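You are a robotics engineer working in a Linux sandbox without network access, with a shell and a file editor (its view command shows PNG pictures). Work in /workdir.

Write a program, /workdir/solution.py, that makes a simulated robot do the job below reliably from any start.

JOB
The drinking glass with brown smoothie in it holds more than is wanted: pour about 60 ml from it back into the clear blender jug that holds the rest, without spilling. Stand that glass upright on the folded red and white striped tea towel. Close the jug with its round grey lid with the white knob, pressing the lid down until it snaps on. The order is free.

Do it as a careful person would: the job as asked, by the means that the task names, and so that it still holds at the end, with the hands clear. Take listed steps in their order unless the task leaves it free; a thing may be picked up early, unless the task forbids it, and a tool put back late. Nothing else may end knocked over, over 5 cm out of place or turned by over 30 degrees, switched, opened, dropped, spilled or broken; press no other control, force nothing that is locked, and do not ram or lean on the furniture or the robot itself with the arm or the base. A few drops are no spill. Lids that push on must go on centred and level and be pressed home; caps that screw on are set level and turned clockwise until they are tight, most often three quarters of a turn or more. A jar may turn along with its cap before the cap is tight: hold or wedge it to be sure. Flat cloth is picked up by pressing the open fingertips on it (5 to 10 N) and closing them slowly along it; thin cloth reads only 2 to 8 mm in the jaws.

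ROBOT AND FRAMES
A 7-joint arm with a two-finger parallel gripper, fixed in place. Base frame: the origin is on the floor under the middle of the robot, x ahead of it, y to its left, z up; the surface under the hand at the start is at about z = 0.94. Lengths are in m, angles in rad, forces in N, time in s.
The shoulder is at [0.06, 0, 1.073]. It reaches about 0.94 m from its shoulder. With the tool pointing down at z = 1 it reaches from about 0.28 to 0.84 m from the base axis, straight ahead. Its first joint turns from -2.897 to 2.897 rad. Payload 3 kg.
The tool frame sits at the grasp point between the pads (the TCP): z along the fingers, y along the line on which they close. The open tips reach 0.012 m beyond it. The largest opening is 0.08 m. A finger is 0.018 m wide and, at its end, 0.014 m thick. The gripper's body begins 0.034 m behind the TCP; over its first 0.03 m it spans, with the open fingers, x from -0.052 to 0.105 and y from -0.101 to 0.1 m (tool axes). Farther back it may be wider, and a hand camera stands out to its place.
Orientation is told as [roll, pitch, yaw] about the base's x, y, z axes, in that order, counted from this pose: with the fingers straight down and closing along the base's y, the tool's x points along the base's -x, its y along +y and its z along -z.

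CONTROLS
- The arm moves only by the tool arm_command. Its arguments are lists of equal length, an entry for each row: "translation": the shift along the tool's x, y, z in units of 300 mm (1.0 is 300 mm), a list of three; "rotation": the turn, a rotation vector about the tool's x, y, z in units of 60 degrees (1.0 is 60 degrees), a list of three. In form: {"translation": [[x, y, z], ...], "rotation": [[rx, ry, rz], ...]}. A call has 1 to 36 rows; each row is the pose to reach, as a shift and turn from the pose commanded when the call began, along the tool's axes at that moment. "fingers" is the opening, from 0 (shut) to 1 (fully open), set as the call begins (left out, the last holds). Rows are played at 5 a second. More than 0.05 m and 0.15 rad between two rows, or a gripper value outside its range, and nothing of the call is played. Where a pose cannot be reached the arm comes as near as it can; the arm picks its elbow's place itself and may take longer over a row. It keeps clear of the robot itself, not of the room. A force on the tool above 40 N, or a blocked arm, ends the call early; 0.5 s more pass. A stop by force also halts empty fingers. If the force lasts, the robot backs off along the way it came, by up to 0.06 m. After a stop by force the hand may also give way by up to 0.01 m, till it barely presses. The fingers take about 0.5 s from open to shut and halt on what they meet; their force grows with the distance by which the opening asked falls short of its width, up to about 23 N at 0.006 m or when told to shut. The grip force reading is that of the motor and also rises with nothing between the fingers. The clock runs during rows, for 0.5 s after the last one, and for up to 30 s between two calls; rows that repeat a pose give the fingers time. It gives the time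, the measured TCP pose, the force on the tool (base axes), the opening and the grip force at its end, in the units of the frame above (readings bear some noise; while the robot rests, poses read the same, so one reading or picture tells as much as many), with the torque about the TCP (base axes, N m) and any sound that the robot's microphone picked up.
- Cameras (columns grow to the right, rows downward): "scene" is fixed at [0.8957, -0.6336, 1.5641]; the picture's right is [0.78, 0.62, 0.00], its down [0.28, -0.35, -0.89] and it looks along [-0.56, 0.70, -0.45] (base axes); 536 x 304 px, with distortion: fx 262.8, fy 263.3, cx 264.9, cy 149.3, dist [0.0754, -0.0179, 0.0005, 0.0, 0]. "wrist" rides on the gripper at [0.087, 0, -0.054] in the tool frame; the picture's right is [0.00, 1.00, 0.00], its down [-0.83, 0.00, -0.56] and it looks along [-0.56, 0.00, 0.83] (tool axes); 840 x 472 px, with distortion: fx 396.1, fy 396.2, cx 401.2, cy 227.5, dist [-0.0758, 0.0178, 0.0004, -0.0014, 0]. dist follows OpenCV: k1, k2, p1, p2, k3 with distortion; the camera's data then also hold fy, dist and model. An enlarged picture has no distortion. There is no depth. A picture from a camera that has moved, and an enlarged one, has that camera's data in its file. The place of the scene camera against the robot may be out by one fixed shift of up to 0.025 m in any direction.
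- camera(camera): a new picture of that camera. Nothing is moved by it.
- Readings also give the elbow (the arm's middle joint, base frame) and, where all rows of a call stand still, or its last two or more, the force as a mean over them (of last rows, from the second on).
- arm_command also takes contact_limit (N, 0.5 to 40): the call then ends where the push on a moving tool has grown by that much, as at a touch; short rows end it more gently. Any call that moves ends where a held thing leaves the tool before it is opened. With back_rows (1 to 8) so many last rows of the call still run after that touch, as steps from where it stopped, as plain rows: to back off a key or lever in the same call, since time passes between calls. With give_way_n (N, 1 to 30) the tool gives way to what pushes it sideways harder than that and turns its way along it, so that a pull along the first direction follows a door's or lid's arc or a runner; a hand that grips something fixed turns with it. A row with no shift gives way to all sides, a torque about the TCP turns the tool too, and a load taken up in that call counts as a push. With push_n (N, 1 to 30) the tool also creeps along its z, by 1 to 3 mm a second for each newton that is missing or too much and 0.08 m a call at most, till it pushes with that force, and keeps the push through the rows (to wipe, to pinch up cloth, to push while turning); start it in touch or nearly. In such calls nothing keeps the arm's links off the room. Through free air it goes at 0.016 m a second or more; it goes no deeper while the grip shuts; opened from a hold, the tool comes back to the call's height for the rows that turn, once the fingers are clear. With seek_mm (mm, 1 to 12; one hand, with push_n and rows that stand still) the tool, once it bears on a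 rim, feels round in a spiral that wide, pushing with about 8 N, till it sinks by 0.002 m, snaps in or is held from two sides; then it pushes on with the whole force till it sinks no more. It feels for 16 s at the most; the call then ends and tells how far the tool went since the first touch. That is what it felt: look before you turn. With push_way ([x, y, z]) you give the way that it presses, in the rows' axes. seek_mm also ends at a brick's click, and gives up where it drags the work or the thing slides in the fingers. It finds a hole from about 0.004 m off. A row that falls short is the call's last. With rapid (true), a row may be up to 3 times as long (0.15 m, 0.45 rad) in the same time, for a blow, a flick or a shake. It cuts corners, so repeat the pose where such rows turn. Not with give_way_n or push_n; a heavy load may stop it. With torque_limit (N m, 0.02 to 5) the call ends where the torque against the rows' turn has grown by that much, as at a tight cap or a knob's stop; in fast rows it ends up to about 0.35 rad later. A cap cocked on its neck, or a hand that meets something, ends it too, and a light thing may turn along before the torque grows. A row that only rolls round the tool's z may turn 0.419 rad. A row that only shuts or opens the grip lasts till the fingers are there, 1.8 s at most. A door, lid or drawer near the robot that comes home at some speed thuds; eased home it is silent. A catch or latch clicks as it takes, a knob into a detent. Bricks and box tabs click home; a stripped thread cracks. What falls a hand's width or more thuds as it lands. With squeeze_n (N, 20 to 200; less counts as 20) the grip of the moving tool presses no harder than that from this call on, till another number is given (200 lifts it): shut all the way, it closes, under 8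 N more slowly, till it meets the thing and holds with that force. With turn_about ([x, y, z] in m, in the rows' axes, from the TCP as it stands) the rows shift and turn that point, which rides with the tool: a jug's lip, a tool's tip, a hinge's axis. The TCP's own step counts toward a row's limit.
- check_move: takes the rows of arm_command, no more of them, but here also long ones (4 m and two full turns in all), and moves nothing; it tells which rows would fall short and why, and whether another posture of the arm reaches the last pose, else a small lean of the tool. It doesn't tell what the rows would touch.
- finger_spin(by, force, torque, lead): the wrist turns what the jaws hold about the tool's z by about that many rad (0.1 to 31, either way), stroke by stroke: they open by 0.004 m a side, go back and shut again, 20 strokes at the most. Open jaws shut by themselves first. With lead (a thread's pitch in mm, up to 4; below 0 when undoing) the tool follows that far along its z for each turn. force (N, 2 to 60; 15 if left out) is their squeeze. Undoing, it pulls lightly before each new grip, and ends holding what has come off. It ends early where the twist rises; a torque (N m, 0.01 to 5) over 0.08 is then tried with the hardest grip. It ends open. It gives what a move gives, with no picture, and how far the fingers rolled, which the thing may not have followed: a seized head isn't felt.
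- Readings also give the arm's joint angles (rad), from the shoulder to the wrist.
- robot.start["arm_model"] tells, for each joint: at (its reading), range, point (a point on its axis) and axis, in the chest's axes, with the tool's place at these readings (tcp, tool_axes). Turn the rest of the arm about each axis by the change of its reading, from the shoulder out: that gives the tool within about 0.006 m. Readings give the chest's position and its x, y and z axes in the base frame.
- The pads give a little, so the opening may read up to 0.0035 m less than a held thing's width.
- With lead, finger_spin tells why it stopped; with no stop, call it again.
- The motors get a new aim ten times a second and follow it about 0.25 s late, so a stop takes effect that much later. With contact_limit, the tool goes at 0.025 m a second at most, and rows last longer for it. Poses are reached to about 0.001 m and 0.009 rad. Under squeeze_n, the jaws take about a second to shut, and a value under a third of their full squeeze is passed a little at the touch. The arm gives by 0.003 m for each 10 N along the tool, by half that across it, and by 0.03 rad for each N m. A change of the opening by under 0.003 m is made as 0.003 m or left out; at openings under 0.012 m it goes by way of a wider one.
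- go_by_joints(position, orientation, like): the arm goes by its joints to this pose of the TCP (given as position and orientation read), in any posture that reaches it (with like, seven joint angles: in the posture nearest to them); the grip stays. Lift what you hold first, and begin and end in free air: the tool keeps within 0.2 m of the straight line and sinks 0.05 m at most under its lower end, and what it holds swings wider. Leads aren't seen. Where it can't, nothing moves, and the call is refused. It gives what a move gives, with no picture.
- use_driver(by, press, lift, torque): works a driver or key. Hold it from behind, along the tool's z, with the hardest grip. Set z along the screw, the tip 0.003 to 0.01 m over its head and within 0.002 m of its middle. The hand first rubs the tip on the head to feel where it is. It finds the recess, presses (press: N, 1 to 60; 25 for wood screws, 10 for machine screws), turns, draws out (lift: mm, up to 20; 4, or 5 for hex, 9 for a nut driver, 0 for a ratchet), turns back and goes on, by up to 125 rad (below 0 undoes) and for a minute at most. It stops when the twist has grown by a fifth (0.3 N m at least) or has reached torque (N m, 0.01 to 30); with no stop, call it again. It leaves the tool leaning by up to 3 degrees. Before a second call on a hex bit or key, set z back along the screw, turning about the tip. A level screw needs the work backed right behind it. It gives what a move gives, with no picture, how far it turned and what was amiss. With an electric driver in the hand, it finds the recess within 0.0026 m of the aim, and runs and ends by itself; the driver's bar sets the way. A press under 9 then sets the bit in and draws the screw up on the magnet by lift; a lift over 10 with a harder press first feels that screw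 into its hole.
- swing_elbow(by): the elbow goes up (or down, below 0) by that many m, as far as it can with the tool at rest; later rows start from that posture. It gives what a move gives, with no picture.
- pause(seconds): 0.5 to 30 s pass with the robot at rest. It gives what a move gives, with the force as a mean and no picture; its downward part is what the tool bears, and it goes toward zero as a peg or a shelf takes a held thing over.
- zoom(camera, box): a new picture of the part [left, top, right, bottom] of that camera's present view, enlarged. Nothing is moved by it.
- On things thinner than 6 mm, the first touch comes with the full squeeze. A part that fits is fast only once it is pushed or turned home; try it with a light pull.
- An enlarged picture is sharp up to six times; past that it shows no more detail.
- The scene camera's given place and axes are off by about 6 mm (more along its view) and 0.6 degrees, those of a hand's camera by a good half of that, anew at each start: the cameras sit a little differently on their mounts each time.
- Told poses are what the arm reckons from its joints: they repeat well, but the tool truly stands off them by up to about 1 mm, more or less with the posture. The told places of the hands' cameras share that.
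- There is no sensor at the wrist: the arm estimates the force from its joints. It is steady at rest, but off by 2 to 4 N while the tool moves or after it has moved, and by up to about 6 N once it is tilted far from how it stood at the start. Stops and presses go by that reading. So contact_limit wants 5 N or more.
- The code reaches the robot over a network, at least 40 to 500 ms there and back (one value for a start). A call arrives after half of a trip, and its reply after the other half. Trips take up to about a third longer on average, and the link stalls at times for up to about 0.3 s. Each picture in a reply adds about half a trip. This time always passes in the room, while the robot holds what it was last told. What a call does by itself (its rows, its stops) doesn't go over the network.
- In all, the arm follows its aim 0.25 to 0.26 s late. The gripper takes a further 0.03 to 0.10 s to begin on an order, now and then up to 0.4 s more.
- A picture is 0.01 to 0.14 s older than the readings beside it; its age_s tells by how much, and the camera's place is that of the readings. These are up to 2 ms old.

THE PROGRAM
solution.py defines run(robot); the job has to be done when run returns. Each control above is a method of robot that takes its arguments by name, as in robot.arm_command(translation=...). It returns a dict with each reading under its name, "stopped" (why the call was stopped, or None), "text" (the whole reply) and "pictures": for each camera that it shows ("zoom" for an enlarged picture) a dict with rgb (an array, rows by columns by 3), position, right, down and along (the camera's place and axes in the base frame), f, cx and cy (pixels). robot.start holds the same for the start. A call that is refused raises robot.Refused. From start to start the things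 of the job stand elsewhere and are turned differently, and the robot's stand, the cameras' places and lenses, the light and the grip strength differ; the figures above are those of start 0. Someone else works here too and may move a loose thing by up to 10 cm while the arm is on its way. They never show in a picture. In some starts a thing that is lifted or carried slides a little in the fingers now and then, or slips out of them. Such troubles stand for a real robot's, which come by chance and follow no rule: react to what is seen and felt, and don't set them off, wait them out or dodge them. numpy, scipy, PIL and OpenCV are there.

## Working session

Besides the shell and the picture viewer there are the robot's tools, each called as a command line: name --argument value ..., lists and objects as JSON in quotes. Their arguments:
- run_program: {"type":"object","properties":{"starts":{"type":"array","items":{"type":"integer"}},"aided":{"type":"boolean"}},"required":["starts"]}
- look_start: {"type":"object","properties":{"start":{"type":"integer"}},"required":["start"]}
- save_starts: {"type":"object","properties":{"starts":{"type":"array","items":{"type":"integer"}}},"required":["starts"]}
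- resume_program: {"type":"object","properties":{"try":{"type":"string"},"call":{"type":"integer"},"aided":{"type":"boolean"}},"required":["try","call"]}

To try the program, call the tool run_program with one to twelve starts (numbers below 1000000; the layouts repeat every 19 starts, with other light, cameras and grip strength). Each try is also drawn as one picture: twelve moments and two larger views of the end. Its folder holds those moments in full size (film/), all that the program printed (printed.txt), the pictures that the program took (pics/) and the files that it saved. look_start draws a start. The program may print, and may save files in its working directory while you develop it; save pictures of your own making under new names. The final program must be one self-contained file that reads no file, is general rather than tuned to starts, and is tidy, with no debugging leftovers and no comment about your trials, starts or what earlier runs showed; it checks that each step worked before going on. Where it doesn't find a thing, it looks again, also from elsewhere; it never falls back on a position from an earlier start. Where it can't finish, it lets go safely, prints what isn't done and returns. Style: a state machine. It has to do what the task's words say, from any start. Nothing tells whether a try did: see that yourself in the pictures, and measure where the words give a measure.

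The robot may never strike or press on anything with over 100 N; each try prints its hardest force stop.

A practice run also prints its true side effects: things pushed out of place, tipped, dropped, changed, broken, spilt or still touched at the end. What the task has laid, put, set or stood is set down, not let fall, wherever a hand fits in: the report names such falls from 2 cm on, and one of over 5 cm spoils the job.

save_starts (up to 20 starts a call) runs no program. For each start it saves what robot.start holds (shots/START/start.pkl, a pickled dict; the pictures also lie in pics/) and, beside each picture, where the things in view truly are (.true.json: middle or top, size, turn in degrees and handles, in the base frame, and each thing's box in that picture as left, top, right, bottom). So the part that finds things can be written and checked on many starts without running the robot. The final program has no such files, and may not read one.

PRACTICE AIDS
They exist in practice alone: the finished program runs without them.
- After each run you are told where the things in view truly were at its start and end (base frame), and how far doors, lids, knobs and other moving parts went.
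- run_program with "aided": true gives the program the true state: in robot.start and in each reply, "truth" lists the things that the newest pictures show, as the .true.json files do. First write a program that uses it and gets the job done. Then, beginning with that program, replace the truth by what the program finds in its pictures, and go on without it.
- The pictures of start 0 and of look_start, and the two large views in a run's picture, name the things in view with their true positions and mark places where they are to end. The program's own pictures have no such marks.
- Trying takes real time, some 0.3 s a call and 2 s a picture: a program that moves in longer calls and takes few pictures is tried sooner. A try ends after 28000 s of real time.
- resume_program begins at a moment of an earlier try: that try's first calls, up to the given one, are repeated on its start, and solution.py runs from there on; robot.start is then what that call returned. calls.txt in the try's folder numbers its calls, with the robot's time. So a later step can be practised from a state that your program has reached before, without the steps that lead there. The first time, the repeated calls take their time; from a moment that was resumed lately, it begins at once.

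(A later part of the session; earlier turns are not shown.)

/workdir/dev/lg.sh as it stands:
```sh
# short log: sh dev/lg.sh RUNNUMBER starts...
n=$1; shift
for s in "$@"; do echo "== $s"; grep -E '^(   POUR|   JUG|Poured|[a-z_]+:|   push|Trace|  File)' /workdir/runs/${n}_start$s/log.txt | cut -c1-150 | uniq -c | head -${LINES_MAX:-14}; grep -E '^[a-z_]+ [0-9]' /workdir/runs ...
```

```bash
cd /workdir && cat src/50_view.py src/58_room.py; sed -n 245,285p src/60_job.py
```

```text
# ---------------------------------------------------------------- pictures

class Camera:
    """How the hand's camera truly sits (shift and turn in its own axes), and its colour of the worktop."""

    def __init__(self):
        self.error = np.zeros(6)
        self.white = np.full(3, 128.0)

    def place(self, told_position, told_axes, error=None):
        error = self.error if error is None else error
        return told_position + told_axes @ error[:3], told_axes @ Rotation.from_rotvec(error[3:]).as_matrix()


class View:
    """A picture of the hand's camera, and where its pixels lie in the room."""

    def __init__(self, picture, camera, tcp, tool, gap):
        self.rgb = np.asarray(picture["rgb"], np.float32)
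        self.told = (np.array(picture["position"], float),
                     np.column_stack([picture[name] for name in ("right", "down", "along")]))
        self.focal = np.array([picture["f"], picture.get("fy", picture["f"])])
        self.middle = np.array([picture["cx"], picture["cy"]])
        self.dist = np.array(picture.get("dist", np.zeros(5)), float)
        self.camera, self.tcp, self.tool, self.gap = camera, tcp, tool, gap
        self.clear = np.ones(self.rgb.shape[:2], np.float32)
        for side in (-1, 1):
            corners = [[x, side * (gap / 2 + y), z] for x in (-0.012, 0.013)
                       for y, z in ((-0.002, 0.013), (0.017, 0.013), (-0.002, -0.034), (0.045, -0.034))]
            self.hide(tcp + np.array(corners) @ tool.T)

    @property
    def position(self):
        return self.camera.place(*self.told)[0]

    @property
    def grey(self):
        """Logarithm of the brightness against the worktop's."""
        return np.log((self.rgb.mean(2) + 12) / (self.camera.white.mean() + 12)).astype(np.float32)

    def tint(self, first, second):
        """Logarithm of the ratio of two colour channels against the worktop's."""
        tones = np.log((blur(self.rgb, 0.8) + 4) / (self.camera.white + 4))
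        return (tones[..., first] - tones[..., second]).astype(np.float32)

    @property
    def warmth(self):
        return self.tint(0, 2)

    @property
    def brown(self):
        """From 0 to 1: how much each pixel looks like smoothie."""
        warmth = self.warmth
        off_hue = np.abs(self.tint(0, 1) - 0.33 * warmth) - 0.05 * warmth
        return ramp(warmth, 0.12, 0.36) * ramp(warmth, 1.4, 1.1) * ramp(off_hue, 0.08, 0.03) * ramp(self.grey, 0.35, 0.05)

    @property
    def red(self):
        return ramp(self.tint(0, 1) - 1.5 * np.abs(self.tint(1, 2)), 0.1, 0.25)

    @property
    def neutral(self):
        """From 0 to 1: how much each pixel looks like something grey or white, in any of the room's lights."""
        warmth = self.warmth
        return ramp(np.abs(warmth), 0.75, 0.55) * ramp(np.abs(self.tint(0, 1) - 0.5 * warmth), 0.2, 0.1)

    def pixels(self, points):
        position, axes = self.camera.place(*self.told)
        local = (points - position) @ axes
        x, y = np.moveaxis(np.clip(local[..., :2] / np.maximum(local[..., 2:], 1e-3), -1.6, 1.6), -1, 0)
        k1, k2, p1, p2, k3 = self.dist
        r2 = x * x + y * y
        gain = 1 + r2 * (k1 + r2 * (k2 + r2 * k3))
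        bent = np.stack([x * gain + 2 * p1 * x * y + p2 * (r2 + 2 * x * x),
                         y * gain + p1 * (r2 + 2 * y * y) + 2 * p2 * x * y], -1)
        return np.where(local[..., 2:] > 0.01, bent * self.focal + self.middle, -1000.0)

    def sights(self, pixels):
        """The directions in which these pixels look."""
        bent = (pixels - self.middle) / self.focal
        flat = cv2.undistortPoints(bent[None], np.eye(3), self.dist)[:, 0] if len(bent) else bent
        return np.column_stack([flat, np.ones(len(flat))]) @ self.camera.place(*self.told)[1].T

    def hide(self, points, rim=6):
        """Marks the outline of these points as covered."""
        outline = cv2.convexHull(np.rint(self.pixels(points)).astype(np.int32))
        cv2.fillConvexPoly(self.clear, outline, 0.0)
        cv2.polylines(self.clear, [outline], True, 0.0, 2 * rim)

    def sample(self, points, image=None, hidden=True):
        """The image at a two-dimensional array of points, and which of them are in the picture and not hidden."""
        at = self.pixels(points).astype(np.float32)
        values = cv2.remap(self.rgb if image is None else image, at, None, cv2.INTER_LINEAR,
                           borderMode=cv2.BORDER_REPLICATE)
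        clear = self.clear if hidden else np.ones_like(self.clear)
        return values, cv2.remap(clear, at, None, cv2.INTER_LINEAR) > 0.99


def plane(corner, shape, cell, height):
    """A level grid of points at a height over the worktop."""
    points = np.full((*shape, 3), WORKTOP_Z + height)
    points[..., :2] = corner + cell * np.moveaxis(np.indices(shape), 0, -1)
    return points


def blur(image, sigma):
    return cv2.GaussianBlur(np.asarray(image, np.float32), (0, 0), sigma)


def ramp(values, zero, one):
    return np.clip((values - zero) / (one - zero), 0.0, 1.0)


def peak_offset(before, at, after):
    """Where a parabola through three neighbours peaks, from the middle one."""
    bend = before - 2 * at + after
    return np.where(bend < 0, 0.5 * (before - after) / np.minimum(bend, -1e-9), 0.0)


def slopes(strips):
    return ndimage.gaussian_filter1d(strips, 1.5, axis=1, order=1)


def strongest(response):
    """For each strip, where (in samples) and how high its response peaks."""
    rows, best = np.arange(len(response)), response[:, 1:-1].argmax(1) + 1
    return best + np.clip(peak_offset(*(response[rows, best + k] for k in (-1, 0, 1))), -1, 1), response[rows, best]


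# ---------------------------------------------------------------- the worktop

GRAIN_CELL = CELL / 3
GRAIN_POINTS = plane(MAP_CORNER - GRAIN_CELL, 3 * np.array(MAP_SHAPE), GRAIN_CELL, 0.0)
CLUTTER_HEIGHTS = (0.0, 0.03, 0.06, 0.1, 0.14, 0.19)


def grain(view):
    """The speckle of the worktop as seen from above, and where it is in sight."""
    grey, seen = view.sample(GRAIN_POINTS, view.grey)
    seen &= np.linalg.norm(GRAIN_POINTS - view.position, axis=-1) < 2.3 * (view.position[2] - WORKTOP_Z)
    speckle = blur(grey, 1.0) - blur(grey, 3.0)
    return speckle / np.sqrt(blur(speckle ** 2, 3.0) + 1e-4) * seen, seen


def matched_spots(first, second, half=14, search=9):
    """Pairs of places at which two views put the same bit of speckle."""
    reach = half + search
    whole = cv2.erode((first[1] & second[1]).astype(np.uint8), np.ones((2 * reach + 1,) * 2), borderValue=0)
    pairs = []
    for i, j in 2 * half * np.argwhere(whole[::2 * half, ::2 * half]):
        score = cv2.matchTemplate(second[0][i - reach:i + reach + 1, j - reach:j + reach + 1],
                                  first[0][i - half:i + half + 1, j - half:j + half + 1], cv2.TM_CCOEFF_NORMED)
        a, b = np.unravel_index(score.argmax(), score.shape)
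        if score[a, b] > 0.75 and 0 < a < 2 * search and 0 < b < 2 * search:
            shift = [a - search + peak_offset(*score[a - 1:a + 2, b]), b - search + peak_offset(*score[a, b - 1:b + 2]), 0]
            pairs.append([GRAIN_POINTS[i, j], GRAIN_POINTS[i, j] + GRAIN_CELL * np.array(shift)])
    return np.array(pairs).reshape(-1, 2, 3)


def calibrate(views, camera):
    """Sets the camera's mounting so that all views agree on the worktop, and takes the worktop's colour."""
    grains = [grain(view) for view in views]
    sights, colours = [], []
    for a, b in itertools.combinations(range(len(views)), 2):
        spots = matched_spots(grains[a], grains[b])
        for side, index in enumerate((a, b)):
            position, axes = camera.place(*views[index].told)
            sights.append((views[index].told, (spots[:, side] - position) @ axes))
            if len(spots):
                colours.append(views[index].sample(spots[None, :, side])[0][0])

    def misses(error):
        hits = []
        for told, rays in sights:
            position, axes = camera.place(*told, error)
            ways = rays @ axes.T
            hits.append(position[:2] + ways[:, :2] * (WORKTOP_Z - position[2]) / ways[:, 2:])
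        gaps = (np.vstack(hits[0::2]) - np.vstack(hits[1::2])).ravel() / 0.0007
        return np.r_[gaps / (1 + gaps ** 2) ** 0.25 * np.sqrt(60 / len(gaps)), error / ([0.003] * 3 + [0.005] * 3)]

    if sum(len(rays) for _, rays in sights) >= 100:
        camera.error = least_squares(misses, camera.error, x_scale=0.001).x
        camera.white = np.median(np.vstack(colours), 0)


def bare_cells(views):
    """For each view, the cells of the map in which it sees the same speckle as a view from elsewhere."""
    ground = plane(MAP_CORNER, MAP_SHAPE, CELL, 0.0)
    speckles, powers, plausible, leans = [], [], [], []
    for view in views:
        speckle, seen = grain(view)
        warmth = view.sample(ground, blur(view.warmth, 2.0))[0]
        speckles.append(speckle)
        powers.append(blur(speckle ** 2, 5.0)[1::3, 1::3])
        plausible.append(seen[1::3, 1::3] & (np.abs(warmth) < 0.3))
        leans.append((MAP_POINTS - view.position[:2]) / (view.position[2] - WORKTOP_Z))
    bare = np.zeros((len(views), *MAP_SHAPE), bool)
    for a, b in itertools.combinations(range(len(views)), 2):
        likeness = blur(speckles[a] * speckles[b], 5.0)[1::3, 1::3] / np.sqrt(powers[a] * powers[b] + 1e-9)
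        same = (likeness > 0.62) & plausible[a] & plausible[b] & (np.linalg.norm(leans[a] - leans[b], axis=-1) > 0.22)
        bare[[a, b]] |= ndimage.binary_opening(same, iterations=3)
    return bare


def taken_cells(views, bare, height):
    """The cells in which something may reach up to a height: no line of sight to bare worktop passes there."""
    free = bare.any(0)
    for view, cells in zip(views, bare):
        eye = view.position
        stretch = (eye[2] - WORKTOP_Z) / (eye[2] - WORKTOP_Z - height)
        foot = (eye[:2] + (MAP_POINTS - eye[:2]) * stretch - MAP_CORNER) / CELL
        free = free | ndimage.map_coordinates(cells, np.moveaxis(foot, -1, 0), order=0)
    return ndimage.binary_dilation(ndimage.binary_opening(~free, iterations=2), iterations=2)
# ---------------------------------------------------------------- what is known of the room

def square_cells(middle, turn, side):
    local = (MAP_POINTS - middle[:2]) @ about_z(turn)[:2, :2]
    return np.abs(local).max(-1) <= side / 2


class Room:
    """Where the things of the job were last seen, and what else stands in the way."""

    def __init__(self):
        self.jug = self.glass = self.lid = self.towel = self.handle = None
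        self.jug_level, self.towel_turn = JUG_USUAL_LEVEL, 0.0
        self.glass_foot = self.lid_foot = 0.0
        self.worktop = np.ones(MAP_SHAPE, bool)
        self.clutter, self.doubts = [], []

    def outline_worktop(self, bare):
        if bare.sum() > 2000:
            self.worktop = hull_cells(bare)

    def find_things(self, views):
        """Finds the towel, the glass (on the towel or the worktop) and the lid (on the worktop)."""
        area = ndimage.binary_dilation(self.worktop, iterations=6)

        def search(finder, score, least, *foot):
            for spot in best_spots(score * area, least):
                for view in sorted(views, key=lambda view: apart(view.position, spot))[:4]:
                    found = finder(view, disc_cells(spot, 0.03), *foot)
                    if found is not None:
                        return found
            return None

        self.doubts = []
        self.towel, self.towel_turn = search(find_towel, towel_map(views), 0.25) or (None, 0.0)
        on_towel = self.towel is not None and square_cells(self.towel, self.towel_turn, TOWEL_SIDE)
        for self.glass_foot, cells in ((TOWEL_HEIGHT, on_towel), (0.0, np.logical_not(on_towel))):
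            self.glass = search(find_glass, glass_map(views, self.glass_foot) * cells, 0.03, self.glass_foot)
            if self.glass is not None:
                break
        self.lid, self.lid_foot = search(find_lid, lid_map(views), 0.4), 0.0

    def jug_spots(self, views, bare):
        """Likely places of the jug: brown discs at its level with bare worktop around them."""
        alone = ramp(blur(bare, 20.0) - blur(bare, 5.0), 0.0, 0.25)
        return best_spots(jug_map(views) * ndimage.binary_erosion(self.worktop, iterations=12) * alone, 0.15)

    def move_jug(self, place):
        moved, self.jug = apart(place, self.jug), place
        if moved > 0.02:
            self.handle = None
        return moved

    def doubt(self, name):
        """Keeps a wider berth of a thing that has gone from its place."""
        height = JUG_HEIGHT if name == "jug" else TOWEL_HEIGHT
        self.doubts.append(Obstacle(disc_cells(getattr(self, name), 0.2), height, 0.02, weight=0.2))

    def map_clutter(self, views, bare):
        """Everything on the worktop but the things of the job, and what may stand beyond it."""
        known = disc_cells(SHOULDER, 0.3) | (disc_cells(SHOULDER, 0.45) & ~self.worktop)
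        for place, radius in ((self.jug, 0.1), (self.glass, 0.07), (self.lid, 0.085)):
            if place is not None:
                known |= disc_cells(place, radius)
        if self.towel is not None:
            known |= square_cells(self.towel, self.towel_turn, TOWEL_SIDE + 0.06)
        self.clutter = [Obstacle(ndimage.binary_opening(taken_cells(views, bare, lower) & ~known, iterations=2),
                                 upper, 0.025, weight=0.4)
                        for lower, upper in zip(CLUTTER_HEIGHTS, CLUTTER_HEIGHTS[1:])]
        spare = np.zeros(MAP_SHAPE, bool)
        for place in best_spots(rim_map(views) * self.worktop * ~known, 0.15, 6):
            spare |= disc_cells(place, GLASS_RIM_RADIUS)
        beyond = ~ndimage.binary_dilation(self.worktop, iterations=20) & ~disc_cells(SHOULDER, 0.5)
        self.clutter += [Obstacle(spare, GLASS_HEIGHT, 0.025), Obstacle(beyond, 1.0, 0.05, weight=0.05),
                         Obstacle(disc_cells(SHOULDER, 0.14), 0.3, 0.04, hand_only=True)]

    def jug_obstacle(self):
        if self.handle is None:
            return Obstacle(disc_cells(self.jug, JUG_HANDLE_REACH), JUG_HEIGHT, 0.02, weight=0.5)
        cells = disc_cells(self.jug, JUG_RADIUS + 0.004)
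        for reach in np.linspace(0.02 - JUG_SPOUT_REACH, JUG_HANDLE_REACH - 0.016, 12):
            cells |= disc_cells(self.jug + reach * heading_vector(self.handle), 0.02)
        return Obstacle(cells, JUG_HEIGHT, 0.03)

    def obstacles(self, *leave_out):
        """The obstacles by name, apart from those left out."""
        named = {}
        if self.jug is not None:
            named["jug"] = [self.jug_obstacle()]
        if self.glass is not None:
            named["glass"] = [Obstacle(disc_cells(self.glass, GLASS_RIM_RADIUS), self.glass_foot + GLASS_HEIGHT, 0.025)]
        if self.lid is not None:
            named["lid"] = [Obstacle(disc_cells(self.lid, LID_RADIUS), self.lid_foot + LID_DISC_HEIGHT, 0.012),
                            Obstacle(disc_cells(self.lid, KNOB_RADIUS), self.lid_foot + LID_HEIGHT, 0.015)]
        if self.towel is not None:
            named["towel"] = [Obstacle(square_cells(self.towel, self.towel_turn, TOWEL_SIDE), TOWEL_HEIGHT, 0.008, 0.3)]
        aimed_at = [obstacle for name in leave_out for obstacle in named.pop(name, [])]
        return self.clutter + self.doubts + sum(named.values(), []), aimed_at

    def towel_margin(self, place):
        """How far inside the towel's edge a place lies."""
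        return TOWEL_SIDE / 2 - np.abs((place - self.towel) @ about_z(self.towel_turn))[:2].max()

    def glass_on_towel(self):
        return self.towel_margin(self.glass) > GLASS_FOOT_RADIUS + 0.01
        return moved

    def take_glass(self):
        arm, room = self.arm, self.room

        def way(heading):
            poses = grasp_way(room.glass + room.glass_foot * UP, heading)
            return [*poses, shifted(poses[-1], 0.15)]

        *_, before, grasp, lifted = way(self.close_in("glass", SIDE_HEADINGS, way, 4, self.see_glass, self.see_glass))
        arm.move(before, pace=CAREFUL)
        arm.settle(before)
        arm.move(grasp, pace=SLOW)
        arm.stay(1.6, fingers=0.0, squeeze_n=GLASS_SQUEEZE)
        rim = room.glass + (room.glass_foot + GLASS_HEIGHT - BEAD_RADIUS) * UP
        self.grip, self.grip_gap = np.r_[(rim - grasp[:3]) @ tool_axes(*grasp[3:]), GLASS_DIP, 0.0], arm.gap
        self.check_glass(self.look())
        if not self.grip_seen:
            raise Trouble("the glass is not seen in the hand")
        self.held, self.first_grip, self.stood = "glass", self.grip, False
        self.refuges = itertools.cycle([self.stand_glass, self.put_glass_back])
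        self.taken_from, room.glass = room.glass + room.glass_foot * UP, None
        arm.move(lifted, pace=CAREFUL)
        self.check_glass(self.look())
        if self.glass_has_slid() and self.may_regrasp():
            self.set_glass_down(self.taken_from, grasp[3])
            return self.take_glass
        return self.stand_glass if self.poured else self.carry_glass

    def check_hold(self, name):
        least, most = HELD_GAPS[name]
        if not least < self.arm.gap < most:
            raise Trouble(f"the {name} is not in the hand")

    def check_glass(self, view):
        """Reads anew how the glass sits in the hand, and its volume. The tapered glass parts the fingers as it sinks."""
        self.check_hold("glass")
        sunk = (view.gap - self.grip_gap) / (2 * BORE_TAPER)
        felt = np.r_[on_held(self.grip, 0.0, 0.0, -sunk * (abs(sunk) > 0.004))[0], self.grip[3:]]
        grip, volume = see_held_glass(view, felt)
        self.grip_seen = grip is not None
```

```bash
cd /workdir && cat src/52_find.py src/54_held.py
```

```text
# ---------------------------------------------------------------- finding the things

SEARCH_REACH = 0.14
FULL_ROUND = np.linspace(0, 2 * np.pi, 120, endpoint=False)
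PROFILE_STEP = 0.00025
PROFILE = np.arange(-14, 15) * PROFILE_STEP
FALL = -PROFILE * np.exp(-0.5 * (PROFILE / 0.0009) ** 2)
FALL /= FALL.clip(0).sum()
DARK_LINE = np.exp(-0.5 * (PROFILE / 0.0018) ** 2) / 0.0018 - np.exp(-0.5 * (PROFILE / 0.0009) ** 2) / 0.0009
DARK_LINE = (DARK_LINE - DARK_LINE.mean()) / (DARK_LINE - DARK_LINE.mean()).clip(0).sum()


def radii_around(reach, cell):
    steps = np.arange(-int(reach / cell) - 1, int(reach / cell) + 2) * cell
    return np.hypot(*np.meshgrid(steps, steps))


def ring_mean(views, images, height, inner, outer):
    """For each cell of the map, the mean of the images over a level ring around it; steep views count most."""
    points = plane(MAP_CORNER, MAP_SHAPE, CELL, height)
    radii = radii_around(outer, CELL)
    kernel = ((radii >= inner) & (radii <= outer)).astype(np.float32)
    total, weight = np.zeros((2, *MAP_SHAPE), np.float32)
    for view, image in zip(views, images):
        values, seen = view.sample(points, image)
        steepness = seen * ((view.position[2] - points[..., 2]) / np.linalg.norm(points - view.position, axis=-1)) ** 4
        total += values * steepness
        weight += steepness
    total, weight, share = (cv2.filter2D(layer, -1, kernel / kernel.sum())
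                            for layer in (total, weight, (weight > 0).astype(np.float32)))
    return total / np.maximum(weight, 1e-4) * ramp(share, 0.15, 0.4)


def best_spots(score, least, count=3):
    """Places on the worktop at the highest peaks of a map."""
    score = blur(score, 1.0)
    peaks = np.argwhere((score >= ndimage.maximum_filter(score, 15)) & (score > least))
    peaks = sorted(peaks, key=lambda peak: -score[tuple(peak)])[:count]
    return [at_height(MAP_POINTS[tuple(peak)], WORKTOP_Z) for peak in peaks]


def jug_map(views):
    browns = [view.brown for view in views]
    return sum(weight * ring_mean(views, browns, JUG_USUAL_LEVEL, inner, outer)
               for weight, inner, outer in ((1.0, 0.0, 0.055), (-0.6, 0.065, 0.09), (-1.2, 0.11, 0.16)))


def lid_map(views, foot=0.0):
    """Dark grey discs with a lighter knob in the middle."""
    greys, neutrals = [view.grey for view in views], [view.neutral for view in views]
    slates = [ramp(blur(grey, 1.0), -0.25, -0.5) * neutral for grey, neutral in zip(greys, neutrals)]
    disc, knob, beyond = (foot + LID_DISC_HEIGHT, 0.04, 0.064), (foot + LID_HEIGHT, 0.0, 0.018), (foot + LID_DISC_HEIGHT, 0.08, 0.095)
    contrast = ring_mean(views, greys, *knob) - ring_mean(views, greys, *disc)
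    outline = ring_mean(views, slates, *disc) - 0.5 * ring_mean(views, slates, *beyond)
    return outline * ramp(contrast, 0.2, 0.8) * ring_mean(views, neutrals, *knob)


def towel_map(views):
    return ring_mean(views, [view.red for view in views], TOWEL_HEIGHT, 0.0, 0.085)


def rim_map(views, foot=0.0):
    """How dark a thin line runs round each cell of the map where a glass's rim would be."""
    points = GRAIN_POINTS + (foot + GLASS_HEIGHT - 0.001) * UP
    off = radii_around(BEAD_RING + 0.004, GRAIN_CELL) - BEAD_RING
    kernel = np.exp(-0.5 * (off / 0.0012) ** 2).astype(np.float32)
    total, weight = np.zeros((2, *points.shape[:2]), np.float32)
    for view in views:
        grey, seen = view.sample(points, view.grey)
        line = np.clip(blur(grey, 2.2) - blur(grey, 0.6), -0.15, 0.15) / 0.15
        steepness = seen * ((view.position[2] - points[..., 2]) / np.linalg.norm(points - view.position, axis=-1)) ** 2
        total += line * steepness
        weight += steepness
    total, weight, share = (cv2.filter2D(layer, -1, kernel / kernel.sum())
                            for layer in (total, weight, (weight > 0).astype(np.float32)))
    return ndimage.maximum_filter(total / np.maximum(weight, 1e-4) * ramp(share, 0.3, 0.6), 5)[1::3, 1::3]


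def glass_map(views, foot=0.0, last_place=None):
    """Rims over smoothie; at the glass's last place the rim alone will do, as glare may hide the colour."""
    browns = [view.brown for view in views]
    filled = np.maximum(*(ring_mean(views, browns, foot + height, 0.0, 0.02) for height in (0.02, 0.04)))
    if last_place is not None:
        filled = np.maximum(filled, disc_cells(last_place, 0.025))
    return filled * rim_map(views, foot)


def fit_circle(views, images, centre, radius, reach, kernel, angles=FULL_ROUND, free_radius=False):
    """Fits a level circle to the places where the images match a kernel that runs outward.

    Gives the centre, the radius and the share of the round that lies on the circle.
    """
    ways = np.stack([np.cos(angles), np.sin(angles), 0 * angles], -1)
    design = np.tile(np.column_stack([ways[:, :2], np.full(len(angles), float(free_radius))]), (len(views), 1))
    centre, pad = np.array(centre, float), len(kernel) // 2
    for span in (reach, reach / 2, 0.002):
        offsets = np.arange(-int(span / PROFILE_STEP) - pad, int(span / PROFILE_STEP) + pad + 1) * PROFILE_STEP
        points = centre + ways[:, None] * (radius + offsets)[:, None]
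        values, seen = map(np.vstack, zip(*(view.sample(points, image) for view, image in zip(views, images))))
        response = ndimage.correlate1d(values, kernel, axis=1) * ndimage.minimum_filter1d(seen, len(kernel), axis=1)
        found, strength = strongest(response[:, pad:-pad])
        found, strength = offsets[pad] + PROFILE_STEP * found, ramp(strength, 0.05, 0.15)
        change = np.zeros(3)
        for scale in np.geomspace(span, 0.0006, 8):
            weight = strength / (1 + ((found - design @ change) / scale) ** 2) ** 2
            change = np.linalg.solve(design.T * weight @ design + 0.01 * np.eye(3), design.T * weight @ found)
        centre[:2] += change[:2]
        radius += change[2]
    fits = strength * (np.abs(found - design @ change) < 0.001)
    return centre, radius, float(fits.reshape(len(views), -1).max(0).mean())


def first_found(measure, score, least):
    """What measure gives at the best spot of a map at which it gives anything."""
    return next((found for found in map(measure, best_spots(score, least)) if found is not None), None)


def smoothie_tone(view):
    return view.warmth - 0.3 * view.grey


def find_jug(view, area):
    """The jug's place and the level in it, from the smoothie's disc seen from above, or None."""

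    def measure(guess):
        centre, radius, share = fit_circle([view], [smoothie_tone(view)], guess + JUG_USUAL_LEVEL * UP,
                                           JUG_LIQUID_RADIUS, 0.022, FALL, free_radius=True)
        if share < 0.55 or abs(radius - JUG_LIQUID_RADIUS) > 0.012:
            return None
        depth = view.position[2] - centre[2]
        rise = (radius - JUG_LIQUID_RADIUS) / (JUG_TAPER + radius / depth)
        return at_height(centre + (view.position - centre) * rise / depth, WORKTOP_Z), JUG_USUAL_LEVEL + rise

    return first_found(measure, jug_map([view]) * area, 0.3)


def glimpse_jug(views, near, level):
    """The jug's place from arcs of the smoothie's edge, whose level is known, or None."""
    cell, radius = 0.002, JUG_LIQUID_RADIUS + JUG_TAPER * (level - JUG_USUAL_LEVEL)
    points = plane(near[:2] - 100 * cell, (201, 201), cell, level)
    radii = radii_around(radius + 0.006, cell)
    ring = np.exp(-0.5 * ((radii - radius) / 0.002) ** 2)
    votes = np.zeros(points.shape[:2])
    for view in views:
        brown, seen = view.sample(points, view.brown)
        rise = np.array(np.gradient(blur(brown, 1.0))) * ndimage.binary_erosion(seen, iterations=2)
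        for part, outward in zip(rise / np.maximum(np.hypot(*rise), 0.15), np.gradient(radii / cell)):
            votes -= cv2.filter2D(part, -1, ring * outward / ring.sum(), borderType=cv2.BORDER_CONSTANT)
    votes *= np.linalg.norm(points[..., :2] - near[:2], axis=-1) < SEARCH_REACH
    guess, tones = points[np.unravel_index(votes.argmax(), votes.shape)], [smoothie_tone(view) for view in views]
    centre, fitted, share = fit_circle(views, tones, guess, radius, 0.005, FALL, free_radius=True)
    if share < 0.42 or abs(fitted - radius) > 0.003:
        centre, _, share = fit_circle(views, tones, guess, radius, 0.005, FALL)
    glimpse_jug.q = round(share, 2), round(float(votes.max()), 2)  #D
    return at_height(centre, WORKTOP_Z) if share > 0.25 and votes.max() > 0.17 else None


def find_handle(view, jug):
    """The direction of the jug's handle, whose top is a smooth pale bar, or None."""
    angles = rad(np.arange(0, 360, 2))
    ways = np.stack([np.cos(angles), np.sin(angles), 0 * angles], -1)
    bar = jug + (JUG_HEIGHT - 0.01) * UP + ways[:, None] * np.linspace(0.08, 0.108, 20)[:, None]
    rough = np.sqrt(blur((blur(view.grey, 1.0) - blur(view.grey, 2.5)) ** 2, 2.0))
    looks = ramp(rough, 0.03, 0.012) * ramp(view.grey, -0.5, -0.2) * ramp(view.rgb.min(2), 245, 225)
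    values, seen = view.sample(bar, (looks * ramp(np.abs(view.warmth), 0.4, 0.25)).astype(np.float32))
    score = ndimage.gaussian_filter1d((values * seen).mean(1), 1.5, mode="wrap")
    score -= np.maximum(np.roll(score, 9), np.roll(score, -9))
    best = score.argmax()
    rival = score[np.abs(wrap(angles - angles[best])) > rad(25)].max()
    return angles[best] if score[best] > max(0.3, 2 * rival) else None


def find_glass(view, area, foot=0.0, last_place=None):
    """The place of the upright glass with smoothie in it, from its rim, or None."""

    def measure(guess):
        grey, rim = view.grey, guess + (foot + GLASS_HEIGHT - BEAD_RADIUS) * UP
        fits = [fit_circle([view], [grey], rim + [x, y, 0.0], BEAD_RING, 0.004, DARK_LINE)
                for x, y in itertools.product((-0.005, 0.0, 0.005), repeat=2)]
        centre, _, share = max(fits, key=lambda fit: fit[2])
        return at_height(centre, WORKTOP_Z) if share > 0.4 else None

    return first_found(measure, glass_map([view], foot, last_place) * area, 0.03)


def find_lid(view, area, foot=0.0):
    """The lid's place, from the far side of its knob's top, or None."""

    def measure(guess):
        away = np.arctan2(*(guess - view.position)[1::-1])
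        centre, radius, share = fit_circle([view], [view.grey], guess + (foot + LID_HEIGHT - 0.002) * UP, KNOB_RADIUS,
                                           0.01, FALL, away + np.linspace(-2.0, 2.0, 80), free_radius=True)
        return at_height(centre, WORKTOP_Z) if share > 0.6 and abs(radius - KNOB_RADIUS) < 0.004 else None

    return first_found(measure, lid_map([view], foot) * area, 0.4)


def find_towel(view, area):
    """The towel's middle and the direction of its sides, from the square that fits what is seen of it, or None."""
    cell, half = 0.003, 36

    def measure(guess):
        points = plane(guess[:2] - 70 * cell, (141, 141), cell, TOWEL_HEIGHT - 0.004)
        red, seen = view.sample(points, view.red)
        cloth = ndimage.binary_closing((red > 0.5) & seen, radii_around(0.015, cell) <= 0.015)
        if not cloth.any():
            return None
        signs = (1.0 * cloth - (seen & ~hull_cells(cloth))).astype(np.float32)
        offsets = cell * (np.moveaxis(np.indices((2 * half + 1,) * 2), 0, -1) - half)
        turns = rad(np.arange(0, 90, 3))
        squares = [ramp(np.abs(offsets @ about_z(turn)[:2, :2]).max(-1), TOWEL_SIDE / 2 + 0.002, TOWEL_SIDE / 2 - 0.01)
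                   for turn in turns]
        scores = np.array([cv2.filter2D(signs, -1, square / square.sum(), borderType=cv2.BORDER_CONSTANT)
                           for square in squares])
        best, i, j = np.unravel_index(scores.argmax(), scores.shape)
        spots = points[scores[best] > scores.max() - 0.01]
        find_towel.q = round(float(scores.max()), 2), np.ptp(spots, axis=0).max().round(3)  #D
        if scores.max() < 0.25 or np.ptp(spots, axis=0).max() > 0.03:
            return None
        return at_height(spots.mean(0), WORKTOP_Z), turns[best]

    return first_found(measure, towel_map([view]) * area, 0.2)
# ---------------------------------------------------------------- things in the hand
#
# A grip is [x, y, z, pitch, roll]: the middle of the glass's rim or of the lid's edge in the
# tool frame, the dip of the hand at which the thing is upright, and its lean to the side.

GRIP_SLACK = np.array([0.005, 0.002, 0.005, 0.03, 0.001])
GRIP_REACH = np.array([0.016, 0.006, 0.025, 0.35, 0.1])
SHORE_RAYS = 160
RIM_STEP = BEAD_RADIUS / 16
RIM_ANGLES = np.linspace(0, 2 * np.pi, 720, endpoint=False)


def held_axes(grip):
    """Forward, left and up of the held thing in the tool frame."""
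    sp, cp, sr, cr = np.sin(grip[..., 3]), np.cos(grip[..., 3]), np.sin(grip[..., 4]), np.cos(grip[..., 4])
    return matrices(sp, cp * sr, cp * cr, 0, -cr, sr, cp, -sp * sr, -sp * cr)


def on_held(grip, forward, left, up):
    """Points of the held thing in the tool frame."""
    points = np.stack(np.broadcast_arrays(*map(np.atleast_1d, (forward, left, up))), -1)
    return grip[..., None, :3] + points @ np.swapaxes(held_axes(grip), -1, -2)


def held_tilt(tool, grip):
    return np.arccos(min((tool @ held_axes(grip))[2, 2], 1.0))


def held_ring(view, grip, radius, angles):
    """Points on the held thing's rim or edge, and the ways across it as the camera sees it."""
    points = view.tcp + on_held(grip, radius * np.cos(angles), radius * np.sin(angles), 0.0) @ view.tool.T
    along = (on_held(grip, -np.sin(angles), np.cos(angles), 0.0) - grip[..., None, :3]) @ view.tool.T
    return points, unit(np.cross(points - view.position, along))


def tempered(misses):
    """Misses whose squares grow only slowly where they are large."""
    return np.sign(misses) * np.sqrt(np.log1p(misses ** 2))


def volume_below(tilt, surface):
    """Millilitres in the tilted glass under a surface that lies so high over the middle of the rim."""
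    depth = (np.arange(400) + 0.5) / 400 * GLASS_DEPTH
    bore = BORE_AT_RIM - BORE_TAPER * depth
    chord = np.clip((surface + depth * np.cos(tilt)) / (bore * max(np.sin(tilt), 0.002)), -1, 1)
    areas = bore ** 2 * (np.pi / 2 + np.arcsin(chord) + chord * np.sqrt(1 - chord ** 2))
    return 1e6 * areas.mean() * GLASS_DEPTH


def brimming_volume(tilt):
    return volume_below(tilt, -BORE_AT_RIM * np.sin(tilt))


def brimming_tilt(volume):
    """The tilt at which that many millilitres just reach the lip."""
    return brentq(lambda tilt: brimming_volume(tilt) - np.clip(volume, 0.5, 380.0), 0.0, rad(100))


def rim_response(view, grey, grip, span):
    """How much the picture looks like the rim's dark outline, at points round the rim and steps across it.

    Also gives a function that tells by how much (m) another grip moves the rim across at these points.
    """
    points, ways = held_ring(view, grip, BEAD_RING, RIM_ANGLES)
    offsets = np.arange(-round(span / RIM_STEP) - 24, round(span / RIM_STEP) + 25) * RIM_STEP
    strips, seen = view.sample(points[:, None] + offsets[:, None] * ways[:, None], grey, hidden=False)
    rise = ndimage.gaussian_filter1d(np.arcsinh(60 * slopes(strips)) * seen, 5.0, axis=0, mode="wrap")
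    used = np.flatnonzero(seen[::4, len(offsets) // 2 + 16]) * 4
    angles, points, ways, rise = RIM_ANGLES[used], points[used], ways[used], rise[used]
    near, far = ramp(np.cos(angles), -0.5, -0.8)[:, None], ramp(np.cos(angles), -0.2, 0.3)[:, None]
    response = rise[:, 40:-8] - 0.3 * near * rise[:, 8:-40] - 0.5 * far * rise[:, 35:-13]
    return response, lambda other: ((held_ring(view, other, BEAD_RING, angles)[0] - points) * ways).sum(1)


def align_rim(view, grey, grip, steps):
    """Tries all small changes of a grip, in ever finer steps, for the best lie on the rim. Gives the grip and its score."""
    trials = np.array(list(itertools.product(range(-4, 5), repeat=4)))
    for step in steps:
        response, moved = rim_response(view, grey, grip, 10 * step)
        if len(response) < 40:
            return grip, 0.0
        response = ndimage.maximum_filter1d(np.tanh(response / 3), max(int(1.5 * step / RIM_STEP), 1), axis=1)
        levers = np.column_stack([moved(grip + nudge) for nudge in 1e-4 * np.eye(5)[:4]]) / 1e-4
        stiffness = np.vstack([levers / np.sqrt(len(levers)), np.diag(0.00005 / GRIP_SLACK[:4])])
        changes = step * np.linalg.solve(np.linalg.qr(stiffness)[1], trials.T).T
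        columns = np.clip(np.rint(changes @ levers.T / RIM_STEP).astype(int) + response.shape[1] // 2, 0, response.shape[1] - 1)
        scores = response[np.arange(len(response)), columns].mean(1)
        grip = grip + np.r_[changes[scores.argmax()], 0.0]
    return grip, float(scores.max())


def rim_misses(view, grey, grip):
    """A function that gives the weighted misses between any grip and the rim's outline, which is close to this one."""
    response, moved = rim_response(view, grey, grip, 0.0004)
    found, strength = strongest(response)
    return lambda other: (moved(other) - (found - response.shape[1] // 2) * RIM_STEP) * ramp(strength, 0.1, 1.0)


def spot_on_smoothie(view, grip):
    """The pixel of the lowest bit of the glass's far side that shows through the mouth, or None."""
    depths = np.linspace(GLASS_DEPTH, 0.02, 30)
    points = on_held(grip, np.minimum(0.015 + GLASS_DEPTH - depths, 0.028), 0.0, -depths)
    eye, local = ((view.position - view.tcp) @ view.tool - grip[:3]) @ held_axes(grip), (points - grip[:3]) @ held_axes(grip)
    crossings = eye + (local - eye) * eye[2] / (eye[2] - local[:, 2:])
    spots = view.pixels(view.tcp + points @ view.tool.T)[np.linalg.norm(crossings, axis=1) < BEAD_RING - 0.004]
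    spots = spots[((spots > 10) & (spots < np.array(view.clear.shape[::-1]) - 10)).all(1)]
    return spots[0] if len(spots) else None


def shore_sights(view, grey, grip):
    """Lines of sight to the edge of the smoothie's surface: the first sharp edge all round from a spot on it."""
    angles = np.linspace(0, 2 * np.pi, SHORE_RAYS, endpoint=False)
    ways, edge = np.column_stack([np.cos(angles), np.sin(angles)]), np.zeros((0, 2))
    spot, tones = spot_on_smoothie(view, grip), np.dstack([grey, view.warmth])
    for _ in range(0 if spot is None else 3):
        at = (spot + ways[:, None] * np.arange(0, 300, 0.5)[:, None]).astype(np.float32)
        strips = cv2.remap(tones, at, None, cv2.INTER_LINEAR, borderMode=cv2.BORDER_REPLICATE)
        lighter, warmer = np.moveaxis(slopes(strips), -1, 0)
        change = np.hypot(np.maximum(lighter, -0.3 * lighter), 0.5 * np.minimum(warmer, 0.0))
        first = (change > max(0.014, 9 * np.median(change[:, 4:30]))).argmax(1)
        after = np.arange(change.shape[1]) - first[:, None]
        edge = (spot + 0.5 * strongest(change * ((after >= -1) & (after <= 7)))[0][:, None] * ways)[first > 0]
        edge = edge[((edge > 3) & (edge < np.array(grey.shape[::-1]) - 4)).all(1)]
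        spot = edge.mean(0) if len(edge) else spot
    return view.sights(edge)


def shore_misses(view, sights, grip, surface):
    """By how much (m) the lines of sight miss the glass's inside, where they meet a surface so high over the rim."""
    middle = view.tcp + view.tool @ grip[:3]
    hits = view.position + sights * (middle[2] + surface - view.position[2]) / sights[:, 2:]
    forward, left, up = ((hits - middle) @ view.tool @ held_axes(grip)).T
    return np.maximum(np.hypot(forward, left) - BORE_AT_RIM - BORE_TAPER * up, -GLASS_DEPTH - up)


def fit_smoothie(view, grey, rough):
    """Lays the glass on both its rim and the smoothie's edge. Gives the grip and the millilitres, or None."""
    sights, rim = shore_sights(view, grey, rough), rim_misses(view, grey, rough)
    values = np.r_[rough, max(np.arange(-0.104, -0.01, 0.001), key=lambda surface: np.exp(
        -np.abs(shore_misses(view, sights, rough, surface)) / 0.002).sum())]
    for slack in (0.001, 0.0004, 0.0002):
        values = least_squares(
            lambda values: np.r_[tempered(rim(values[:5]) / 0.00015), (values[:5] - rough) / GRIP_SLACK,
                                 tempered(shore_misses(view, sights, values[:5], values[5]) / slack)],
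            values, x_scale=[*GRIP_SLACK, 0.005], max_nfev=40).x
    grip, surface = values[:5], values[5]
    share = (np.abs(shore_misses(view, sights, grip, surface)) < 0.0004).sum() / SHORE_RAYS
    see_held_glass.q += (round(float(share), 2), round(float(np.degrees(rough[3])), 1))  #D
    return (grip, volume_below(held_tilt(view.tool, grip), surface)) if share > 0.35 else None


def see_held_glass(view, expected):
    """How the glass sits in the hand and the millilitres in it; None for what cannot be seen."""
    grey, expected = blur(view.grey, 0.7), np.r_[expected[:4], 0.0]
    fits = [align_rim(view, grey, expected, (0.0002, 0.00006))]
    if fits[0][1] < 0.62:
        shifts = np.array(list(itertools.product(np.arange(-8, 9), (-1, 0, 1), np.arange(-6, 7)))) * 0.002
        middles = on_held(expected, *shifts.T)
        grips = np.vstack([np.column_stack([middles, np.tile(expected[3:] + [pitch, 0], (len(middles), 1))])
                           for pitch in rad(np.arange(-15, 16, 3))])
        points, ways = held_ring(view, grips, BEAD_RING, rad(np.linspace(80, 280, 24)))
        inside, band, outside = (view.sample(points + side * 2 * BEAD_RADIUS * ways, grey)[0] for side in (-1, 0, 1))
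        contrast = np.tanh(np.minimum(inside, outside) - band).mean(1)
        fits += [align_rim(view, grey, grip, (0.0006, 0.0002, 0.0002, 0.00006))
                 for grip in (expected, *grips[np.argsort(-contrast)[:3]])]
    grip, score = max(fits, key=lambda fit: fit[1] * np.all(np.abs(fit[0] - expected) <= GRIP_REACH))
    see_held_glass.q = (round(score, 2), round(fits[0][1], 2))  #D
    if score < 0.33 or np.any(np.abs(grip - expected) > GRIP_REACH):
        return None, None
    for _ in range(2):
        rim, rough = rim_misses(view, grey, grip), grip
        grip = least_squares(lambda grip: np.r_[tempered(rim(grip) / 0.00015), (grip - rough) / GRIP_SLACK], rough, x_scale=GRIP_SLACK).x
    at_rest = held_tilt(view.tool, grip) < rad(50)
    return (fit_smoothie(view, grey, grip) if at_rest else None) or (grip, None)


def hide_glass(view, grip, volume):
    """Marks what the held glass's smoothie, its floor and the near part of its rim cover."""
    tilt = held_tilt(view.tool, grip)
    surface = brentq(lambda height: volume_below(tilt, height) - max(volume, 1.0), -0.2, 0.1)
    angles, depths = (grid.ravel() for grid in np.meshgrid(FULL_ROUND[::3], np.linspace(0, GLASS_DEPTH, 60)))
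    bores = BORE_AT_RIM - BORE_TAPER * depths
    wall = on_held(grip, bores * np.cos(angles), bores * np.sin(angles), -depths)
    covered = ((wall - grip[:3]) @ view.tool[2] < surface + 0.001) | (depths > GLASS_DEPTH - 0.012)
    view.hide(view.tcp + wall[covered] @ view.tool.T)
    band = held_ring(view, grip, BEAD_RING, rad(np.linspace(80, 280, 21)))[0]
    for ends in zip(band, band[1:]):
        view.hide(np.array(ends), 20)


def see_lid_edge(view, expected):
    """Where the lid is, as a grip, from the outline of its disc; None where that is not seen near the place expected."""
    grey, angles = blur(view.grey, 0.7), rad(np.linspace(-125, 125, 100))
    slack = np.array([0.01, 0.01, 0.01, 0.1, 0.05])

    def fit(grip, spans):
        for span in spans:
            points, ways = held_ring(view, grip, LID_RADIUS, angles)
            offsets = np.arange(-span, span, 0.0002)
            strips, seen = view.sample(points[:, None] + offsets[:, None] * ways[:, None], grey, hidden=False)
            found, strength = strongest(slopes(strips) * seen * ramp(strips, -0.1, -0.4))
            marks, weight = points + (0.0002 * found - span)[:, None] * ways, ramp(strength, 0.005, 0.02)

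            def misses(grip):
                return ((held_ring(view, grip, LID_RADIUS, angles)[0] - marks) * ways).sum(1)

            grip = least_squares(lambda grip: np.r_[tempered(misses(grip) * weight / (span / 8)), (grip - expected) / slack],
                                 grip, x_scale=slack).x
        return grip, (weight * (np.abs(misses(grip)) < 0.0004)).mean()

    grip, share = max((fit(expected, spans) for spans in ((0.003, 0.0015), (0.02, 0.008, 0.003, 0.0015))),
                      key=lambda fit: fit[1])
    see_lid_edge.q = round(float(share), 2)  #D
    return grip if share > 0.4 else None


def hide_lid(view, grip):
    view.hide(held_ring(view, grip, LID_RADIUS, FULL_ROUND)[0])
```

```bash
cd /workdir && sh dev/lg.sh 018 46 47 53 55 56 57
```

```text
== 46
      1    POUR from 86.5 aim 27.9 reached 78.84 expected 29.1 left 29.1 extra lag 0.05 poured 57.2
      1    JUG SAYS 78.3 handle 4.328416544945937
      1 seat_lid: no clear way was found
      1    JUG SAYS 73.3 handle 4.328416544945937
      1 seat_lid: no clear way was found
      1    JUG SAYS 82.0 handle 4.328416544945937
      1 seat_lid: no clear way was found
      1    JUG SAYS 51.4 handle 4.328416544945937
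      1 seat_lid: no clear way was found
      1    JUG SAYS 56.4 handle 4.328416544945937
      1 seat_lid: no clear way was found
      1    JUG SAYS 60.4 handle 4.328416544945937
      1 seat_lid: no clear way was found
      1    JUG SAYS 50.3 handle 4.328416544945937
survey take_glass carry_glass check_amount pour check_amount stand_glass take_lid seat_lid recover put_lid_back recover survey take_lid seat_lid recover put_lid_back recover survey take_lid seat_lid recover put_lid_back recover survey take_lid seat_lid recover put_lid_back recover survey take_lid seat_lid recover put_lid_back recover survey take_lid seat_lid recover 
== 47
      1 survey: a move ended early (stopped in row 6: the force on the tool passed its limit at 40 N (the readings are from after the stop); the commanded pos
      4 survey: a move ended early (stopped in row 7: the force on the tool passed its limit at 40 N (the readings are from after the stop); the commanded pos
      1 survey: a move ended early (stopped in row 6: the force on the tool passed its limit at 40 N (the readings are from after the stop); the commanded pos
      2 survey: a move ended early (stopped in row 7: the force on the tool passed its limit at 40 N (the readings are from after the stop); the commanded pos
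      1 survey: a move ended early (stopped in row 6: the force on the tool passed its limit at 40 N (the readings are from after the stop); the commanded pos
      1 Poured about 0 ml. Not done: pouring the right amount, standing the glass on the towel, closing the jug.
survey recover survey recover survey recover survey recover survey recover survey recover survey recover survey recover survey recover 
== 53
      1    POUR from 102.7 aim 44.0 reached 75.99 expected 41.5 left 43.2 extra lag 0.32 poured 59.3
      1    JUG SAYS 63.4 handle 1.6406094968746698
      1 seat_lid: no clear way was found
      1    JUG SAYS 62.4 handle None
      1 seat_lid: no clear way was found
      1    JUG SAYS 64.6 handle None
      1 seat_lid: no clear way was found
      1    JUG SAYS 64.2 handle 1.6406094968746698
      1 seat_lid: no clear way was found
      5 survey: not found: lid
      1 Poured about 60 ml. Not done: closing the jug.
survey take_glass carry_glass check_amount pour check_amount stand_glass take_lid seat_lid recover put_lid_back recover survey take_lid seat_lid recover put_lid_back recover survey take_lid seat_lid recover put_lid_back recover survey take_lid seat_lid recover put_lid_back recover survey recover survey recover survey recover survey recover survey recover 
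== 55
      1    POUR from 84.4 aim 25.3 reached 80.79 expected 20.8 left 21.4 extra lag 0.0 poured 62.3
      1    JUG SAYS 64.8 handle None
      1    push [0.3515 0.2116 1.2083] [ 0.86  3.08 13.21] snap
      1 Poured about 63 ml. The job is done.
survey take_glass carry_glass check_amount pour check_amount stand_glass take_lid seat_lid press_lid inspect 
== 56
      1    POUR from 97.9 aim 39.0 reached 77.02 expected 36.1 left 37.9 extra lag 0.36 poured 59.6
      1    JUG SAYS 62.8 handle 5.550147021341968
      1    push [0.5247 0.2751 1.2101] [ 2.86  1.75 12.91] snap
      1 Poured about 60 ml. The job is done.
survey take_glass carry_glass check_amount pour check_amount stand_glass take_lid seat_lid press_lid inspect 
== 57
      1    POUR from 93.6 aim 35.0 reached 77.63 expected 33.6 left 35.3 extra lag 0.36 poured 58.2
      1    JUG SAYS 60.8 handle 1.710422666954443
      1    push [0.5518 0.2047 1.2105] [-2.    2.55 12.71] snap
      1 Poured about 58 ml. The job is done.
survey take_glass carry_glass check_amount pour check_amount stand_glass take_lid seat_lid press_lid inspect 
```

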